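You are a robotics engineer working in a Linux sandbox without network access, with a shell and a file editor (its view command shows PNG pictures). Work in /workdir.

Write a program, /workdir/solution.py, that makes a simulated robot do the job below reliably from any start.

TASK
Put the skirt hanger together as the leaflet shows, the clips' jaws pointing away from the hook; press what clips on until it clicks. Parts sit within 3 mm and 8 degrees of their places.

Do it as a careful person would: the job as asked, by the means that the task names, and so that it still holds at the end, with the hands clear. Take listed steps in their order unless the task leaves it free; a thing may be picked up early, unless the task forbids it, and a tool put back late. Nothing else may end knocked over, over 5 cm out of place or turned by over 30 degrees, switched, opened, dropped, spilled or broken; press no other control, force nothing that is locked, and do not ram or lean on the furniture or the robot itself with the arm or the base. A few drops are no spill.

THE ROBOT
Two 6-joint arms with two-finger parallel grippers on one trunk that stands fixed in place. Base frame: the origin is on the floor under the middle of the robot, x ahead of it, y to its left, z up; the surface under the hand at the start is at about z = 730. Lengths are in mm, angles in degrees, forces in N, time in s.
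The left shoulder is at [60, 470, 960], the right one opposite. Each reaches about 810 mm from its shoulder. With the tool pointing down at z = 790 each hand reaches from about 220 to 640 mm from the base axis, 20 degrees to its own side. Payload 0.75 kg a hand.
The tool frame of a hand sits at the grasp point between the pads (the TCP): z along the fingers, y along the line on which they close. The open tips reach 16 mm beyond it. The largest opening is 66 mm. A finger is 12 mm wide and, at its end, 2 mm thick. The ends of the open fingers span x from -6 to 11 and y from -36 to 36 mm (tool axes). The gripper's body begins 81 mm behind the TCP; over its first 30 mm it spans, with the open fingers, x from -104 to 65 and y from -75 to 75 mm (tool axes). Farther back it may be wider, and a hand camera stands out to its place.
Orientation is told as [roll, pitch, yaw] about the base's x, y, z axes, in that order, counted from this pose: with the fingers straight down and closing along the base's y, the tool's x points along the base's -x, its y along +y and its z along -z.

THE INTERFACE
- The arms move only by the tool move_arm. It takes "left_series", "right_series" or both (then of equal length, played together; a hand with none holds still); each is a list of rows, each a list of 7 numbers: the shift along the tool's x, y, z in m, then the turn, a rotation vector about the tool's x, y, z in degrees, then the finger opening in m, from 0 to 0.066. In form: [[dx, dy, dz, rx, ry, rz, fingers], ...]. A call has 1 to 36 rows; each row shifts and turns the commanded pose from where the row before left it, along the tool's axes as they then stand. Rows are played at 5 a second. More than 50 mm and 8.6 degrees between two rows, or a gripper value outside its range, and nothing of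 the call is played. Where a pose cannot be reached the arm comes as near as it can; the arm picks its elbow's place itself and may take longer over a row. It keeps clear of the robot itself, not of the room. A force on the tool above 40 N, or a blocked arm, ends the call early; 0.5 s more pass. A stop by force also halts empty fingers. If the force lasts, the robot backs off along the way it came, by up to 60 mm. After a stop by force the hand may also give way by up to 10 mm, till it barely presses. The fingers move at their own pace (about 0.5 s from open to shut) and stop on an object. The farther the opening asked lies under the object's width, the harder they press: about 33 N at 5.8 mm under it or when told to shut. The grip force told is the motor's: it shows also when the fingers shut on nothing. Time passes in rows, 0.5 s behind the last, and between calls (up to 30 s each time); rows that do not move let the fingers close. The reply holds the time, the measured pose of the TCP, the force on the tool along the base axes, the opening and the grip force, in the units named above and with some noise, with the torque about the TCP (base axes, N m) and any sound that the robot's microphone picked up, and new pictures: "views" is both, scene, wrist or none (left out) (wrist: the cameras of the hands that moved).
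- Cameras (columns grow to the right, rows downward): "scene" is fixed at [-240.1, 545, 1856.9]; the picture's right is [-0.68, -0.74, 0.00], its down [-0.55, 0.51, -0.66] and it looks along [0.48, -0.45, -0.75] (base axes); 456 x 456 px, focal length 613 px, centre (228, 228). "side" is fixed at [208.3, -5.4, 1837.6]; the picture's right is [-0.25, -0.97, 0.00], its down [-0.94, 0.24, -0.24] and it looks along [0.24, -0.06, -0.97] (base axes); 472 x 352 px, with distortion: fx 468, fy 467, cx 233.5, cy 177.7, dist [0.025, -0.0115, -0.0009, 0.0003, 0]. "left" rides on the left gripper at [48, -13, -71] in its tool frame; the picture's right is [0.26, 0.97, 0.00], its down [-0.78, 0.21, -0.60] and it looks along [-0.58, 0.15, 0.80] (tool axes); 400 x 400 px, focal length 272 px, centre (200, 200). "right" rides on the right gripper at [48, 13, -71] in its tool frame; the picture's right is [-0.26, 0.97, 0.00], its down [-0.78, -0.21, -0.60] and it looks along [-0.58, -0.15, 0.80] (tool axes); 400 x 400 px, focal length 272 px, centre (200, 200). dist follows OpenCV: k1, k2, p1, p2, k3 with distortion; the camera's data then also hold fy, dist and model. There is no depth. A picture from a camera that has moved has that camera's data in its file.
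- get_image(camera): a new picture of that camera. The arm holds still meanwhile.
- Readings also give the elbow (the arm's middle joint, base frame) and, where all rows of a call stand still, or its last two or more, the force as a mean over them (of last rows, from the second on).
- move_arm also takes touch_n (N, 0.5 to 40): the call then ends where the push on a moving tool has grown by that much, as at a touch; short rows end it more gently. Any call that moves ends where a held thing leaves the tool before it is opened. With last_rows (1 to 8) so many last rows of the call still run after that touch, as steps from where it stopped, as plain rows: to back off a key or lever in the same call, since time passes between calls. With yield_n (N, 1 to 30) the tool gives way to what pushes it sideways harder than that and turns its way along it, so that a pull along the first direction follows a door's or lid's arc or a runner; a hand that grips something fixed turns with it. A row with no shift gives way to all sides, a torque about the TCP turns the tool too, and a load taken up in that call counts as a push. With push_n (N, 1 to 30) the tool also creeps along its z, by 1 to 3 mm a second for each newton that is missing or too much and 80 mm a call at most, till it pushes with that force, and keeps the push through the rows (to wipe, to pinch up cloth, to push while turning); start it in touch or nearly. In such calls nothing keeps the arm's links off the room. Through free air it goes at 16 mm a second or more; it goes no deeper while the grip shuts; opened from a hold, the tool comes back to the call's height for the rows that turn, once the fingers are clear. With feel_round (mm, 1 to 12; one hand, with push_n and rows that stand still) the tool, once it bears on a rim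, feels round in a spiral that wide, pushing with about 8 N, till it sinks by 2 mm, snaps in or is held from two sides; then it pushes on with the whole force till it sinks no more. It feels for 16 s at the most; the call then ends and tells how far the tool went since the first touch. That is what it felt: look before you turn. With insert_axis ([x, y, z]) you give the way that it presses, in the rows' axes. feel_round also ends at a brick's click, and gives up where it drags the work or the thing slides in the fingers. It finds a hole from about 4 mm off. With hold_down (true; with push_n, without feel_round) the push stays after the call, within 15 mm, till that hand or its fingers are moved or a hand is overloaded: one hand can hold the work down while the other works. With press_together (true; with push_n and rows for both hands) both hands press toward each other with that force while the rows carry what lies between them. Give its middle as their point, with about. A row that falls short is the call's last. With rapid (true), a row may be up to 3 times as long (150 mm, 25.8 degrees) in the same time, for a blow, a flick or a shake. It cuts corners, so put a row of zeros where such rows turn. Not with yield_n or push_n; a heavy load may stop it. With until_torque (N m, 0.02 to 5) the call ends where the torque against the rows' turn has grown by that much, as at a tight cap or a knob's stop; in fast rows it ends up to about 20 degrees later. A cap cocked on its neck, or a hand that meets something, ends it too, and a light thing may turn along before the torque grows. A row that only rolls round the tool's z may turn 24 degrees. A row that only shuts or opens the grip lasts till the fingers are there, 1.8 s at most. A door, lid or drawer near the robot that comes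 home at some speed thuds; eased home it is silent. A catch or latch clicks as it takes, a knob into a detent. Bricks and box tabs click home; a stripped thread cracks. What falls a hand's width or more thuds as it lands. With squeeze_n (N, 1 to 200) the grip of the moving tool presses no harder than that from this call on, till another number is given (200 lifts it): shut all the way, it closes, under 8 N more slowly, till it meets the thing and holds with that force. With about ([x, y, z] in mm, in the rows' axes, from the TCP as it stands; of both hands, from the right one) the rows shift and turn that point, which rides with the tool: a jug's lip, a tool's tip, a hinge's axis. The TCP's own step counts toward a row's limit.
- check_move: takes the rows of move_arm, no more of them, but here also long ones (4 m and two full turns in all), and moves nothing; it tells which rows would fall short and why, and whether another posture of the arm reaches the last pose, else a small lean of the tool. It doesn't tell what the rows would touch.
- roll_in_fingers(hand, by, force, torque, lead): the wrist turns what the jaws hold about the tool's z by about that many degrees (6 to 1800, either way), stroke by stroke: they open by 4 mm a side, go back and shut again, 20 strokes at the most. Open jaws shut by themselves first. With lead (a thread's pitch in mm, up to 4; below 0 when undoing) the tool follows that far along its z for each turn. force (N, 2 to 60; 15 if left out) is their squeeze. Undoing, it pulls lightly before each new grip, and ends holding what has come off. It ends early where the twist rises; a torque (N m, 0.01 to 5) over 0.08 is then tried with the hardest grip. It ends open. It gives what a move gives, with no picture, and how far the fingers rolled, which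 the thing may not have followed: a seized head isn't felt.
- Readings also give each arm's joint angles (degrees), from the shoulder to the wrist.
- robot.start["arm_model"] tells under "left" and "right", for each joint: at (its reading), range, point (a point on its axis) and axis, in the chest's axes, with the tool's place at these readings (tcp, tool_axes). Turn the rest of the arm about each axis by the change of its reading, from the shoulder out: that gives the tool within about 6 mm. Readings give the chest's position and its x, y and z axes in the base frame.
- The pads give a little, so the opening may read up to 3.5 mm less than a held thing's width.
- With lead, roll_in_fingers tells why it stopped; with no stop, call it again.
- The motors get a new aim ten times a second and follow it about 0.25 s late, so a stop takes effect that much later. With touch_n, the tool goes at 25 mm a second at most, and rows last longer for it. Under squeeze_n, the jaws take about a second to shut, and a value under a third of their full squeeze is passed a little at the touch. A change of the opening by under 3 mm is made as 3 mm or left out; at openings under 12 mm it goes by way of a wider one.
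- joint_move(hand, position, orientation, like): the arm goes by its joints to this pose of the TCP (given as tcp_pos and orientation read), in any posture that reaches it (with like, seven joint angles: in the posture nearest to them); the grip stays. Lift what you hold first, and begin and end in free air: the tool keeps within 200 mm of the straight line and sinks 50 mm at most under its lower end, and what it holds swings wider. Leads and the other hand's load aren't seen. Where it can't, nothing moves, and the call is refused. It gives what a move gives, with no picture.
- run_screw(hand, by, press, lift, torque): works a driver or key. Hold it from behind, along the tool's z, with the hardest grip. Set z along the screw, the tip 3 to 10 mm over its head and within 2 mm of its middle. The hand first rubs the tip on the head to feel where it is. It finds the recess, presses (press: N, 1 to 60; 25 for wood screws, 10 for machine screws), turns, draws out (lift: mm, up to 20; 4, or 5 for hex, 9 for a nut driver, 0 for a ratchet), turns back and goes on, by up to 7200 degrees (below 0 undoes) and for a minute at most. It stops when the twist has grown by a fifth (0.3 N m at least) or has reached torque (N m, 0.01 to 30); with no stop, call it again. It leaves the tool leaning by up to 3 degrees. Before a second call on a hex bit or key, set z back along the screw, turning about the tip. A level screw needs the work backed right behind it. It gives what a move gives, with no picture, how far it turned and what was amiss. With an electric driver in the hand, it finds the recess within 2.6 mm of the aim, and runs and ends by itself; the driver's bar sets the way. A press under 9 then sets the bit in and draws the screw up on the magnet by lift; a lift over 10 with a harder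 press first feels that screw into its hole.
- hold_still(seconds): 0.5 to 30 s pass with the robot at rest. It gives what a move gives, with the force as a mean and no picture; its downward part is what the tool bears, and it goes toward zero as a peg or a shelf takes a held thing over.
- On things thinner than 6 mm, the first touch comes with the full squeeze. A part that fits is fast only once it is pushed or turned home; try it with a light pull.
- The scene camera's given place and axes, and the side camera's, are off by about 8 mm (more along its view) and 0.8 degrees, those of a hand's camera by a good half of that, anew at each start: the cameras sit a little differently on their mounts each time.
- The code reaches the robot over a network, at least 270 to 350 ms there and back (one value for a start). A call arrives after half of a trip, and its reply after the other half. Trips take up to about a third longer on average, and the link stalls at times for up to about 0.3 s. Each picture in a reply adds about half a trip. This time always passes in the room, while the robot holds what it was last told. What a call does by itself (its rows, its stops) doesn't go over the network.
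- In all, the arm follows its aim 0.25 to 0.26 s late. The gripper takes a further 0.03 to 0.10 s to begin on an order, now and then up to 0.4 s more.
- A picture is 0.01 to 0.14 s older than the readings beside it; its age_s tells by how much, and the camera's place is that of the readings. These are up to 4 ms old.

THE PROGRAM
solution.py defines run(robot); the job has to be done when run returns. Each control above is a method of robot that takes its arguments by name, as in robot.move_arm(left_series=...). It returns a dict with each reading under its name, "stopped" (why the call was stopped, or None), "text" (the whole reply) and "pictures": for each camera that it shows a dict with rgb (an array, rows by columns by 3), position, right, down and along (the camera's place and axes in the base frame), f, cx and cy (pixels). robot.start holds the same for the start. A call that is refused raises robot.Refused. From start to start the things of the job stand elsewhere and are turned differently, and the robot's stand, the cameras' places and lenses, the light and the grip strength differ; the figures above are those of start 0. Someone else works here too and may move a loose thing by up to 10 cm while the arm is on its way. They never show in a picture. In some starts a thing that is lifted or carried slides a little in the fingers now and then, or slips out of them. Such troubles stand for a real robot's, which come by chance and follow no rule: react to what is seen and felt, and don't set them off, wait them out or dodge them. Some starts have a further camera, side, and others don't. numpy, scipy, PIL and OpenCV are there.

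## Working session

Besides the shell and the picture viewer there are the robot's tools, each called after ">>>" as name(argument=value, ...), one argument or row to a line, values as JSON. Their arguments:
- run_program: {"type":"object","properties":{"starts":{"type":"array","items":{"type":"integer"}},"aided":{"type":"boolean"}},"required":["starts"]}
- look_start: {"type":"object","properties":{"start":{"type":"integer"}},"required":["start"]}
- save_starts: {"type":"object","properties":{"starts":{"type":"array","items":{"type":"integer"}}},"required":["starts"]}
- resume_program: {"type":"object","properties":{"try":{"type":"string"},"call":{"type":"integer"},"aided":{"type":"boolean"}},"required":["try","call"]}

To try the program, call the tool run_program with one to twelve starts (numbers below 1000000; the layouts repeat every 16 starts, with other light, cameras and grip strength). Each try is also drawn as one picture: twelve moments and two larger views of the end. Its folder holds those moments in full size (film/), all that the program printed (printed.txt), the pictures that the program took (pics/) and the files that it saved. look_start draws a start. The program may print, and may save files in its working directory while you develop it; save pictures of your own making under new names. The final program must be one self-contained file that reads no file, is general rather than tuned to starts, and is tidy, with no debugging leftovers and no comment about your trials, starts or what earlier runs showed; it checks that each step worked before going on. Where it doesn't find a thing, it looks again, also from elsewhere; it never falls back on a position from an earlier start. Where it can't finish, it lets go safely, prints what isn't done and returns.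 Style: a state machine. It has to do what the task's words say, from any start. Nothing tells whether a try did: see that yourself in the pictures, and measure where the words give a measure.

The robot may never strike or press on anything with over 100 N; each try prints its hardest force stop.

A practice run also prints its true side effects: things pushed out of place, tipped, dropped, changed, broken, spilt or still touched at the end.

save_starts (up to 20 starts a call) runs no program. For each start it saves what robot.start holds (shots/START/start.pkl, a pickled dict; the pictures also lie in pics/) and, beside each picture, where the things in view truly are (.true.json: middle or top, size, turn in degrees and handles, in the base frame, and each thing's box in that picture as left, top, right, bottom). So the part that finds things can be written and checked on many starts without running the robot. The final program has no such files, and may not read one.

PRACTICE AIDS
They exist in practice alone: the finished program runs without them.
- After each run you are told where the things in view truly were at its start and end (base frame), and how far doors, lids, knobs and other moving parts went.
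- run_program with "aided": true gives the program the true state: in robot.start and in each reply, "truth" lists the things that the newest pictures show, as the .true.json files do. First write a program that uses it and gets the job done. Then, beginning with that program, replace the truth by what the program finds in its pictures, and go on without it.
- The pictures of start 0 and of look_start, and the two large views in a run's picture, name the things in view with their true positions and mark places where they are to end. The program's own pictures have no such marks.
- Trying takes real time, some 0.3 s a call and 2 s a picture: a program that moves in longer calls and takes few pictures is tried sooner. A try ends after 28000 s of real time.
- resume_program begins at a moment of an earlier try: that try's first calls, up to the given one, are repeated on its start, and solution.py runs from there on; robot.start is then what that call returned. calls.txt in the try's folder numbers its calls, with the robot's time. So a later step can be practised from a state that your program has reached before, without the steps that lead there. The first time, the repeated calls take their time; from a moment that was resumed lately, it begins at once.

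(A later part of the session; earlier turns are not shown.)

```bash
cd /workdir && cat runs/007_start3/out.txt | head -150
```

```text
right mount True [ 48.07  12.83 -76.13 -25.88 -33.49 100.57]
right 0 [[-2.5, -0.9, -1.8], [1.6, 0.6, -0.5], [-2.7, -0.5, -2.1], [0.2, 0.7, -0.9]] [ 0.08 -0.08 -0.24]
right 1 [[-1.1, -1.3, -2.5], [-0.6, -0.5, -1.6], [0.6, 0.7, -0.6], [-0.3, -0.3, -1.5]] [-0.08  0.07 -0.14]
right 2 [[-0.6, 0.2, 0.2], [-0.1, 1.2, 0.0], [-1.0, -0.1, -1.8], [0.6, 1.3, 0.8]] [ 0.08 -0.08 -0.04]
right 0 [[0.1, 0.4, 1.9], [0.2, 0.2, -0.4], [0.4, 0.8, 0.4], [0.6, 0.6, 0.0]] [-0.02  0.01 -0.11]
right 1 [[-0.6, -1.1, -2.0], [-1.1, -0.8, -2.1], [-0.9, -0.7, -2.0], [-0.8, -0.9, -2.0]] [-0.33  0.1   0.27]
right 2 [[-0.6, 0.2, 0.1], [-0.5, -0.8, -0.1], [-0.4, -0.9, -0.2], [-0.1, 0.0, -0.3]] [-0.08 -0.07 -0.13]
right 0 [[-0.2, -0.2, 0.9], [-0.0, -0.4, -0.1], [-0.7, 0.6, -0.9], [-0.2, -0.8, -1.0]] [-0.02  0.1   0.05]
right 1 [[-0.6, 0.1, -1.8], [-0.7, -0.0, -2.0], [-0.1, 0.1, -1.9], [-0.3, -0.1, -1.7]] [-0.12  0.12  0.35]
right 2 [[-0.4, -0.1, 0.5], [0.5, -0.4, -0.2], [0.2, -0.3, -0.2], [0.3, -0.1, -0.2]] [-0.05 -0.09  0.04]
right 0 [[0.0, -0.6, -0.9], [-0.4, -0.8, -1.0], [-0.7, -0.1, -0.5], [-0.1, -0.2, -0.4]] [ 0.14  0.13 -0.06]
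right 1 [[-0.1, -0.9, -0.2], [-0.1, 0.4, -0.1], [-0.3, 0.3, -0.2], [-0.5, 0.3, -0.2]] [0.14 0.13 0.24]
right 2 [[-1.1, 1.1, 2.1], [-0.3, 0.4, 0.8], [-0.1, 0.4, 0.8], [0.1, 0.5, 0.8]] [ 0.09 -0.06  0.44]
right 0 [[-0.4, -0.4, 0.4], [-1.8, -0.7, -2.4], [-0.5, -0.6, -2.4], [-0.2, -0.5, -2.2]] [-0.05 -0.14  0.07]
right 1 [[0.2, 0.1, -1.6], [-0.2, 0.0, -1.3], [0.4, -0.4, -1.5], [0.4, 0.3, -0.9]] [ 0.21  0.01 -0.23]
right 2 [[-0.1, -0.4, 0.6], [-1.2, -0.2, -0.4], [-0.8, -0.5, -0.4], [-0.2, -0.3, -0.2]] [ 0.08  0.04 -0.01]
right 0 [[-0.1, -1.2, -0.7], [0.0, -0.7, -1.0], [-0.1, -0.7, -1.0], [-0.9, -0.5, -1.0]] [-0.09  0.32 -0.13]
right 1 [[-1.1, -0.8, -0.7], [-0.8, -0.0, -0.5], [-0.7, 0.2, -0.5], [-0.7, 0.3, -0.5]] [ 0.2   0.22 -0.18]
right 2 [[-0.0, -0.2, 0.0], [-0.1, -0.4, -0.1], [-0.2, 0.6, -0.4], [-1.3, -0.8, -0.5]] [-0.19  0.33 -0.05]
right 0 [[1.0, -0.7, 0.2], [0.6, -1.1, -1.4], [-0.4, -0.5, -1.8], [-0.2, -0.2, -1.9]] [-0.16 -0.06  0.23]
right 1 [[0.2, -0.5, -0.2], [-0.9, -1.7, -1.3], [-0.5, -0.4, -1.1], [0.8, 1.1, 1.1]] [ 0.16 -0.05  0.02]
right 2 [[0.8, -0.5, -0.3], [0.4, -1.5, -0.9], [0.3, -1.4, -0.9], [1.6, 0.4, 1.4]] [-0.03 -0.12 -0.08]
right 0 [[0.6, -0.5, 0.6], [-0.1, -0.6, -0.5], [0.6, 1.2, 0.8], [0.1, 0.2, 0.3]] [ 0.03 -0.04 -0.13]
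right 1 [[-0.2, -0.9, -0.8], [0.0, -0.1, -0.4], [0.1, -0.1, -0.1], [0.2, 0.4, 0.5]] [ 0.03 -0.04 -0.03]
right 2 [[0.4, -0.5, -0.2], [0.2, -0.2, -0.1], [0.2, 0.1, 0.2], [0.3, 0.2, 0.2]] [ 0.11  0.02 -0.2 ]
right 0 [[0.7, -0.6, -0.1], [-0.1, -0.1, -1.0], [0.7, 0.4, 1.2], [0.4, 0.9, 0.9]] [0.11 0.   0.11]
right 1 [[0.0, -0.3, -0.2], [0.0, -0.0, -0.1], [0.0, 0.2, -0.1], [0.4, 0.6, -0.1]] [0.21 0.   0.11]
right 2 [[-0.2, 0.2, 0.2], [-0.7, -0.4, -1.5], [-0.5, -0.9, -1.8], [-0.7, -0.6, -2.3]] [-0.09  0.1  -0.09]
right 0 [[0.2, 0.1, 1.7], [0.2, -0.3, -0.3], [0.3, 0.0, -0.2], [0.6, -0.4, 0.0]] [ 0.18 -0.05 -0.23]
right 1 [[0.2, 0.2, 0.3], [0.0, -0.5, -0.5], [-0.4, -0.7, -0.5], [0.0, -0.6, -0.1]] [-0.31  0.05  0.01]
right 2 [[0.7, -1.1, 0.9], [-0.5, -1.3, -1.0], [-0.2, -0.3, -0.5], [0.0, 0.0, -0.2]] [ 0.11  0.17 -0.21]
right 0 [[0.9, 1.3, 0.0], [-0.1, 0.3, -0.6], [-0.1, -0.4, -0.8], [-0.2, -0.2, -1.0]] [ 0.01  0.1  -0.11]
right 1 [[-0.2, -0.2, -0.1], [0.2, 0.6, -0.3], [0.2, 0.4, -0.3], [-0.2, 0.6, 0.2]] [ 0.1  -0.01 -0.29]
right 2 [[0.3, 0.5, 0.3], [0.4, 0.5, 0.0], [0.1, 0.5, -0.1], [-0.0, 0.6, -0.1]] [ 0.1  -0.01 -0.09]
right 0 [[0.5, -0.2, 0.6], [-0.0, -0.8, -1.6], [0.4, -0.0, -0.2], [0.8, -0.7, -1.1]] [-0.25 -0.17  0.08]
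right 1 [[0.3, -0.1, 0.0], [-0.6, -0.2, 0.1], [-0.7, -0.2, 0.1], [-0.8, -0.2, 0.1]] [-0.09  0.16  0.08]
right 2 [[0.5, -1.2, -0.5], [0.2, -0.4, -1.5], [0.1, -0.0, -1.3], [0.4, -0.9, -1.7]] [-0.21 -0.03  0.18]
right 0 [[-0.4, -0.6, -0.3], [0.0, -0.4, -0.8], [0.1, -0.2, -0.8], [0.1, -0.0, -0.6]] [ 0.03 -0.15  0.1 ]
right 1 [[0.1, -1.6, -0.7], [0.3, -1.4, -0.4], [0.4, -0.8, 0.1], [0.1, -1.0, -1.5]] [-0.12 -0.03  0.  ]
right 2 [[-0.3, -0.2, 0.5], [0.2, 0.2, 0.5], [0.5, 0.2, 0.4], [0.4, 0.3, 0.4]] [ 0.17 -0.14 -0.09]
right 0 [[0.4, -0.2, 1.4], [-0.9, -0.2, -0.9], [-0.6, -0.3, -0.4], [-1.8, -0.7, -0.9]] [-0.24  0.31  0.16]
right 1 [[-1.4, 0.6, -0.8], [-0.7, 0.8, 0.1], [-1.5, -0.4, -0.7], [0.3, 0.6, -0.7]] [ 0.23 -0.12 -0.3 ]
right 2 [[-0.7, -0.5, -0.4], [-1.7, -0.9, -1.4], [-0.5, -0.7, -1.3], [-0.4, -0.4, -1.0]] [-0.05  0.2   0.04]
{1: array([-0.27,  0.49,  0.27, -0.27,  0.07,  0.  ]), -1: array([ 0.31,  1.56,  0.77, -0.09, -0.14,  0.4 ])}
left mount True [ 53.48 -14.51 -79.16 -31.08 -24.38  71.85]
left 0 [[-1.3, 3.5, -4.8], [1.0, -1.4, -1.3], [-0.9, 2.7, -4.4], [-1.5, 1.4, -4.1]] [ 0.48  0.44 -0.19]
left 1 [[-1.3, 0.7, -3.7], [-1.4, 0.7, -3.6], [-0.9, 1.1, -3.6], [-0.9, 1.0, -3.5]] [ 0.44  0.35 -0.09]
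left 2 [[0.2, 0.6, -1.1], [-0.8, 0.0, -1.5], [-0.8, -0.2, -1.4], [-0.8, 0.9, -1.4]] [0.22 0.32 0.16]
left 0 [[1.2, 0.0, -0.1], [0.1, 1.5, -0.6], [0.3, 0.4, -0.3], [0.5, 0.2, -0.1]] [ 0.05 -0.03  0.04]
left 1 [[1.3, 1.0, 0.0], [0.3, 0.7, -0.2], [1.4, -0.9, 0.5], [0.7, 0.5, 0.3]] [ 0.14 -0.07 -0.06]
left 2 [[0.6, 0.5, 0.8], [0.8, -0.2, -0.3], [-0.4, 0.7, -1.8], [0.3, -0.8, -0.1]] [-0.22 -0.1   0.19]
left 0 [[0.2, -0.4, 1.1], [-0.0, -1.0, -0.1], [0.1, -1.1, 0.0], [0.3, -1.1, -0.0]] [-0.28 -0.19  0.04]
left 1 [[0.4, -1.0, 0.3], [0.5, -1.3, 0.3], [0.6, -1.3, 0.3], [0.6, -1.3, 0.3]] [-0.38 -0.2   0.12]
left 2 [[-1.7, 1.5, -0.7], [-0.7, 0.4, -0.4], [-0.5, 0.2, -0.3], [0.4, -0.1, 0.1]] [0.09 0.04 0.03]
left 0 [[-0.7, -0.3, -0.1], [-0.5, -0.2, -1.1], [0.9, -1.1, 0.9], [-1.3, 1.1, -1.6]] [ 0.16  0.22 -0.19]
left 1 [[0.2, 1.1, -0.9], [-0.1, -0.0, 0.0], [-1.2, 1.3, -1.5], [-0.8, 2.2, -1.6]] [0.37 0.15 0.03]
left 2 [[0.7, -0.7, 0.1], [0.5, -0.6, -0.1], [0.3, -0.6, -0.1], [0.2, -0.6, -0.2]] [-0.21 -0.03 -0.16]
left 0 [[-0.4, -0.5, 0.9], [0.7, -1.7, -0.1], [-0.2, -0.4, 0.0], [-0.2, -0.2, -0.1]] [ 0.15  0.05 -0.01]
left 1 [[0.0, 0.2, -1.5], [-0.1, 0.3, -1.6], [-0.1, 0.2, -1.1], [-0.1, -0.1, -1.0]] [0.07 0.1  0.09]
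left 2 [[0.2, -0.7, 1.0], [0.1, -0.7, 0.8], [-0.1, -0.6, 0.6], [-0.3, -0.3, 0.3]] [-0.07  0.08 -0.11]
left 0 [[-0.3, -0.1, -0.7], [0.2, 0.2, -1.3], [-0.4, 0.7, -2.5], [1.1, -1.3, -0.3]] [-0.37 -0.18  0.22]
left 1 [[-0.3, -1.1, -0.4], [-0.3, -1.1, -0.5], [-0.2, -0.9, -0.6], [-0.2, -0.8, -0.6]] [-0.21  0.05  0.12]
left 2 [[-0.4, 0.4, -1.0], [-0.2, 0.2, 0.0], [0.4, -1.1, -0.4], [0.3, -1.1, -0.5]] [-0.11  0.07  0.12]
left 0 [[0.8, -0.1, 0.6], [-0.0, 0.4, -0.8], [-0.1, -0.3, -0.8], [-0.0, -0.5, -0.5]] [-0.2  -0.02  0.12]
left 1 [[0.7, 0.7, -0.2], [0.7, 0.5, -0.2], [0.7, 0.3, -0.2], [0.5, 0.1, -0.4]] [-0.08 -0.09  0.14]
left 2 [[0.1, -0.2, 0.1], [0.1, 0.0, -0.7], [0.2, -0.5, -0.6], [0.4, -0.8, -0.6]] [-0.2  -0.02  0.02]
left 0 [[0.3, 1.0, 0.6], [0.7, 0.7, -0.9], [1.2, 0.8, -1.4], [1.4, 0.6, -0.5]] [ 0.1  -0.12  0.17]
left 1 [[-0.2, 1.0, -1.4], [0.5, 1.4, -1.7], [0.5, 1.2, -1.8], [0.4, 1.1, -1.8]] [ 0.1  -0.12 -0.03]
left 2 [[0.6, 0.9, -0.5], [0.5, 0.9, -0.6], [0.5, 0.8, -0.7], [0.5, 0.7, -0.7]] [ 0.12 -0.03  0.06]
left 0 [[0.6, 0.8, 1.7], [0.8, 0.3, 0.3], [0.8, 0.5, -1.1], [1.0, 0.5, -0.6]] [ 0.13 -0.18 -0.06]
left 1 [[-1.7, 1.2, -2.3], [-1.5, 1.2, -2.3], [-0.9, 1.0, -2.1], [-0.6, 1.0, -1.8]] [0.09 0.02 0.12]
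left 2 [[0.1, 0.6, -0.1], [-0.0, 1.1, -1.2], [-0.0, 1.1, -1.3], [0.1, 1.4, -1.4]] [ 0.31 -0.05 -0.07]
left 0 [[0.5, 1.5, -0.5], [1.4, 1.4, -2.3], [0.5, 1.7, -2.4], [0.3, 1.7, -2.1]] [0.42 0.17 0.36]
left 1 [[-0.8, 0.9, -1.0], [-0.5, 0.7, -0.6], [-0.2, 0.5, -0.2], [-0.2, 0.7, 0.1]] [0.14 0.15 0.23]
left 2 [[-1.3, 2.1, -2.7], [-1.0, 0.9, -1.2], [0.1, 0.5, 0.1], [-0.0, 0.0, -1.0]] [0.01 0.01 0.03]
left 0 [[0.4, -0.4, 1.0], [0.1, 0.2, -1.1], [0.1, 0.1, 0.4], [0.1, 0.0, 0.6]] [-0.01  0.11  0.25]
left 1 [[1.3, 0.5, -0.6], [1.0, 0.1, -0.7], [0.9, -0.0, -0.4], [1.0, -0.1, -0.3]] [-0.   -0.11  0.19]
left 2 [[0.3, -0.2, 1.7], [0.1, -0.2, 1.5], [0.0, -0.2, 1.4], [-0.1, -0.2, 1.2]] [0.03 0.2  0.03]
left 0 [[0.1, -0.3, 1.1], [1.4, -1.2, 0.8], [0.7, -0.1, 0.7], [0.8, -0.1, 0.9]] [ 0.05 -0.12  0.21]
left 1 [[1.1, 0.3, 0.7], [1.0, 0.1, 0.7], [1.0, -0.0, 0.6], [1.0, -0.2, 0.6]] [-0.17 -0.15  0.13]
left 2 [[1.3, -1.0, 1.9], [1.1, -1.0, 1.7], [1.0, -0.9, 1.5], [0.5, -0.5, 0.7]] [-0.17 -0.15 -0.07]
left 0 [[0.9, 0.1, 1.3], [-0.2, -0.1, -1.6], [0.1, 0.4, -1.3], [0.4, 0.0, -2.1]] [-0.2  -0.11  0.13]
left 1 [[1.1, 1.5, 0.4], [1.2, -0.6, 2.7], [1.3, -0.9, 0.9], [0.2, -0.2, -2.4]] [-0.3  -0.01  0.13]
left 2 [[2.5, -2.2, -0.3], [-0.1, 0.5, -0.3], [0.9, 0.2, -0.6], [0.8, 0.1, -0.5]] [ 0.   -0.11  0.13]
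left 0 [[2.1, -1.4, 4.2], [2.0, -1.3, 1.9], [0.8, 0.1, -0.9], [0.4, 0.5, -0.4]] [0.01 0.03 0.  ]
left 1 [[0.2, -0.9, 0.0], [0.2, -0.8, 0.1], [0.2, -0.7, 0.2], [0.3, -0.5, 0.3]] [-0.11 -0.05 -0.  ]
left 2 [[0.8, 1.4, -0.3], [-0.4, 2.5, -0.6], [-0.4, 2.3, -0.3], [-0.4, 2.1, -0.1]] [0.5  0.44 0.33]
{1: array([-0.17,  0.56,  0.31, -0.08, -0.12, -0.15]), -1: array([ 0.4 ,  1.94,  0.83,  0.03, -0.36,  0.3 ])}
```

```bash
cd /workdir && cat src/a_geom.py src/b_shapes.py src/c_parts.py
```

```text
"""Put the skirt hanger together as its leaflet shows.

Lengths are in mm, angles in degrees; a pose is a 4 x 4 matrix in the base frame.
"""
from collections import namedtuple

import cv2
import numpy as np

# ---------------------------------------------------------------------------- geometry

UP = np.array([0.0, 0.0, 1.0])
HAND_DOWN = np.diag([-1.0, 1.0, -1.0])


def unit(v):
    return v / np.maximum(np.linalg.norm(v, axis=-1, keepdims=True), 1e-12)


def ramp(x, low, high):
    """0 at low, 1 at high, constant beyond them."""
    return np.clip((x - low) / (high - low), 0, 1)


def wrap(angle, period=360):
    return (angle + period / 2) % period - period / 2


def rot(vector):
    """The rotation matrix of a rotation vector."""
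    return cv2.Rodrigues(np.radians(np.asarray(vector, float)))[0]


def rotvec(R):
    """The rotation vector of a rotation matrix."""
    axis = np.array([R[2, 1] - R[1, 2], R[0, 2] - R[2, 0], R[1, 0] - R[0, 1]]) / 2
    sine, cosine = np.linalg.norm(axis), (np.trace(R) - 1) / 2
    if cosine < -0.999:
        return np.degrees(cv2.Rodrigues(np.ascontiguousarray(R))[0].ravel())
    return np.degrees(np.arctan2(sine, cosine)) * unit(axis)


def pose(place=(0, 0, 0), R=np.eye(3)):
    T = np.eye(4)
    T[:3, :3], T[:3, 3] = R, place
    return T


def flat(x, y, z, yaw=0.0):
    return pose((x, y, z), rot((0, 0, yaw)))


def twist(six):
    return pose(six[:3], rot(six[3:]))


def untwist(T):
    return np.r_[T[:3, 3], rotvec(T[:3, :3])]


def inv(T):
    return pose(-T[:3, :3].T @ T[:3, 3], T[:3, :3].T)


def act(T, points):
    return np.asarray(points, float) @ T[:3, :3].T + T[:3, 3]


def raised(T, height):
    return pose((0, 0, height)) @ T


def yaw_of(T):
    return np.degrees(np.arctan2(T[1, 0] - T[0, 1], T[0, 0] + T[1, 1]))


def tilt_of(T):
    return np.degrees(np.arccos(np.clip(T[2, 2], -1, 1)))


def levelled(T, z):
    return flat(T[0, 3], T[1, 3], z, yaw_of(T))


def apart(A, B):
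    """The distance of two poses as seen from above."""
    return np.linalg.norm(A[:2, 3] - B[:2, 3])


def hand(yaw, lean=0.0):
    """Tool axes with the fingers down, turned by yaw; lean swings the tips away from the camera."""
    return rot((0, 0, yaw)) @ rot((0, -lean, 0)) @ HAND_DOWN


# ---------------------------------------------------------------------------- shapes

WOOD, STEEL, PIN, BROWN, PINK, LABEL, YELLOW, DARK, RIB, HOLE, FINGER, GREEN = range(12)


def rectangle(x0, x1, y0, y1):
    return np.array([(x0, y0), (x1, y0), (x1, y1), (x0, y1)], float)


def arc(x, y, radius, count, start=0, stop=360):
    a = np.radians(np.linspace(start, stop, count, endpoint=stop - start != 360))
    radius = radius * 2 / (1 + np.cos((a[1] - a[0]) / 2))
    return np.c_[x + radius * np.cos(a), y + radius * np.sin(a)]


class Shape:
    """A rigid thing: points on its edges, which are sought in pictures, and convex blocks, which hide."""

    def __init__(self, step=2.0):
        self.step, self.rows, self.blocks = step, [], []

    def edge(self, a, b, face1, face2, stuff, radius=0.0, crisp=False):
        """An edge between two faces; a crisp one shows even where both faces do."""
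        a, b = np.asarray(a, float), np.asarray(b, float)
        length = np.linalg.norm(b - a)
        count = max(1, round(length / self.step))
        for f in (np.arange(count) + 0.5) / count:
            self.rows.append([*(a + f * (b - a)), *((b - a) / length), *face1, *face2,
                              radius, crisp, stuff, length / count])

    def wall(self, line, z0, z1, stuff, radius=0.0, crisp=False, closed=True, rim_only=False):
        """An upright wall along a line that has the material on its left."""
        ahead = unit(np.roll(line, -1, 0) - line)
        if not closed:
            ahead[-1] = ahead[-2]
        out = np.c_[ahead[:, 1], -ahead[:, 0], np.zeros(len(line))]
        before = np.roll(out, 1, 0)
        core = np.c_[line, np.zeros(len(line))] - radius * (out + before) / (1.001 + (out * before).sum(1))[:, None]
        low, high = UP * (z0 + radius), UP * (z1 - radius)
        for i in range(len(line) if closed else len(line) - 1):
            a, b = core[i], core[(i + 1) % len(line)]
            self.edge(a + high, b + high, UP, out[i], stuff, radius, crisp or rim_only)
            if not rim_only:
                self.edge(a + low, b + low, -UP, out[i], stuff, radius)
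                if closed or i:
                    self.edge(a + low, a + high, before[i], out[i], stuff, radius)

    def block(self, outline, z0, z1, stuff):
        ahead = unit(np.roll(outline, -1, 0) - outline)
        out = np.c_[ahead[:, 1], -ahead[:, 0], np.zeros(len(outline))]
        self.blocks.append((np.vstack([out, UP, -UP]), np.r_[(out[:, :2] * outline).sum(1), z1, -z0],
                            stuff, outline, z0, z1))

    def prism(self, outline, z0, z1, stuff, **style):
        self.wall(outline, z0, z1, stuff, **style)
        self.block(outline, z0, z1, stuff)

    def hole(self, x, y, radius, z):
        self.wall(arc(x, y, radius, 20)[::-1], 0, z, HOLE, rim_only=True)

    def done(self):
        rows = np.array(self.rows, float)
        self.points, self.along, self.face1, self.face2 = (rows[:, i:i + 3] for i in (0, 3, 6, 9))
        self.radius, self.crisp, self.length = rows[:, 12], rows[:, 13] > 0, rows[:, 15]
        self.stuff = rows[:, 14].astype(int)
        return self

    def contour(self, eye):
        """Edge points as seen from eye, their outward sense, and which are outline and which crease."""
        sight = unit(eye - self.points)
        shows1, shows2 = (self.face1 * sight).sum(1) > 0, (self.face2 * sight).sum(1) > 0
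        outline, crease = shows1 != shows2, shows1 & shows2 & self.crisp
        both = self.face1 + self.face2
        out = unit(np.cross(self.along, sight))
        out *= np.sign((out * np.where(outline[:, None], both, self.face2 - self.face1)).sum(1) + 1e-9)[:, None]
        points = self.points + self.radius[:, None] * np.where(outline[:, None], out, unit(both))
        return points, out, outline, crease

    def hides(self, eye, points, backed_by=None):
        """Which points lie behind a block, or in front of a block of the stuff backed_by."""
        hidden = np.zeros(len(points), bool)
        rays = points - eye
        reach = 1 - 1 / np.linalg.norm(rays, axis=1)
        for normals, offsets, stuff, *_ in self.blocks:
            slope = normals @ rays.T
            t = (offsets - normals @ eye)[:, None] / np.where(np.abs(slope) < 1e-9, 1e-9, slope)
            enter, leave = np.where(slope < 0, t, -1e9).max(0), np.where(slope >= 0, t, 1e9).min(0)
            limit = reach if backed_by is None else np.where(backed_by == stuff, 9, reach)
            hidden |= (enter < leave) & (leave > 0) & (enter < limit)
        return hidden


# Each part's origin is the middle of its underside. The frame's +y points to the hook.
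TABLE = 730.0
LEG_X, RAIL_Y, BAR_YS, CLIP_X, HOOK_PIN_X = 135.0, 86.0, (36.0, -24.0, -84.0), 75.0, 16.0


def frame_shape():
    s = Shape(2.5)
    s.prism(rectangle(-146, 146, 73.5, 98.5), 0, 7.8, WOOD, radius=1)
    for k in (-1, 1):
        s.prism(rectangle(k * LEG_X - 8.8, k * LEG_X + 8.8, -97.8, 74.5), 0, 7.6, WOOD, radius=1)
        for x, y, top in [(LEG_X, y, 20.7) for y in BAR_YS] + [(LEG_X, RAIL_Y, 15.6), (HOOK_PIN_X, RAIL_Y, 21.2)]:
            s.prism(arc(k * x, y, 2.9, 12), 7.8, top - 1.6, PIN)
            s.wall(arc(k * x, y, 1.9, 10), 0, top, STEEL, rim_only=True)
    return s.done()


def bar_shape():
    s = Shape()
    s.prism(rectangle(-144, 144, -5.9, 5.9), 0, 5.4, STEEL, rim_only=True)
    for k in (-1, 1):
        s.hole(k * LEG_X, 0, 3.5, 5.4)
        for x in (60.3, 89.7):
            s.prism(rectangle(k * x - 1.4, k * x + 1.4, -5.9, 5.9), 5.4, 8.2, RIB)
    return s.done()


def strip_shape():
    s = Shape()
    s.prism(rectangle(-9, 9, -74, 74), 0, 8.8, BROWN, crisp=True)
    for y in (-60, 0, 60):
        s.hole(0, y, 3.25, 8.8)
    return s.done()


def clip_shape():
    s = Shape(1.5)
    s.prism(rectangle(-11.8, 11.8, -22.9, 24.4), 10.5, 18, PINK, radius=0.6)
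    s.prism(rectangle(-11.8, 11.8, -22.9, 3.9), 0, 12, PINK, radius=0.6)
    s.prism(rectangle(-11.8, 11.8, 17.1, 24.4), 0, 12, PINK, radius=0.6)
    s.wall(rectangle(-3.05, 3.05, -14.3, 12.9), 0, 18.2, LABEL, rim_only=True)
    return s.done()


def hook_shape():
    s = Shape(1.5)
    s.prism(rectangle(-27, 27, -53.8, -32.1), 0, 6, DARK, crisp=True)
    s.prism(rectangle(-3.9, 3.9, -33, 5), 0, 6, DARK, crisp=True)
    for k in (-1, 1):
        s.hole(k * HOOK_PIN_X, -43, 3.2, 6)
    outer, inner = arc(0, 28.7, 26.3, 30, -75, 195), arc(0, 28.7, 18.9, 30, -75, 195)
    s.wall(outer, 0, 6, DARK, crisp=True, closed=False)
    s.wall(inner[::-1], 0, 6, DARK, crisp=True, closed=False)
    for i in range(0, 27, 3):
        s.block(np.array([inner[i], outer[i], outer[i + 3], inner[i + 3]]), 0, 6, DARK)
    return s.done()


def plate_shape():
    s = Shape(1.5)
    s.prism(rectangle(-35.9, 35.9, -11.9, 11.9), 0, 8.6, BROWN, crisp=True)
    for k in (-1, 1):
        s.hole(k * HOOK_PIN_X, 0, 3.35, 8.6)
    return s.done()


def marker_shape():
    s = Shape(1.2)
    s.prism(rectangle(-12.7, 12.7, -10.7, 10.7), 11, 15.9, YELLOW, crisp=True)
    s.prism(rectangle(-12.7, -5.9, -10.7, 10.7), 0, 11.5, YELLOW)
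    s.prism(rectangle(5.9, 12.7, -10.7, 10.7), 0, 11.5, YELLOW)
    return s.done()


def cap_shape():
    s = Shape(1.2)
    s.prism(arc(0, 0, 8.9, 40), 0, 12.8, DARK, radius=1)
    return s.done()


def finger_shape(opening):
    """The outline of both fingers in the tool frame."""
    s = Shape()
    for k in (-1, 1):
        def at(x, y, z):
            return x, k * (y + opening / 2), z
        inward, near = np.array([0, -k, 0.0]), np.array([1.0, 0, 0])
        s.edge(at(0.5, 0, 15.7), at(7.2, 0, 15.7), inward, inward, FINGER, crisp=True)
        s.edge(at(-2.1, 0.27, 13), at(-17.6, 4.55, -30), inward, inward, FINGER, crisp=True)
        s.edge(at(9.4, 3.6, 12.1), at(15.86, 17.7, -20), near, near, FINGER, crisp=True)
    s.done()
    s.contour = lambda eye: (s.points, s.face1, s.crisp, ~s.crisp)
    return s


SHAPES = {"frame": frame_shape(), "bar": bar_shape(), "strip": strip_shape(), "clip": clip_shape(),
          "hook": hook_shape(), "plate": plate_shape(), "marker": marker_shape(), "cap": cap_shape()}
```

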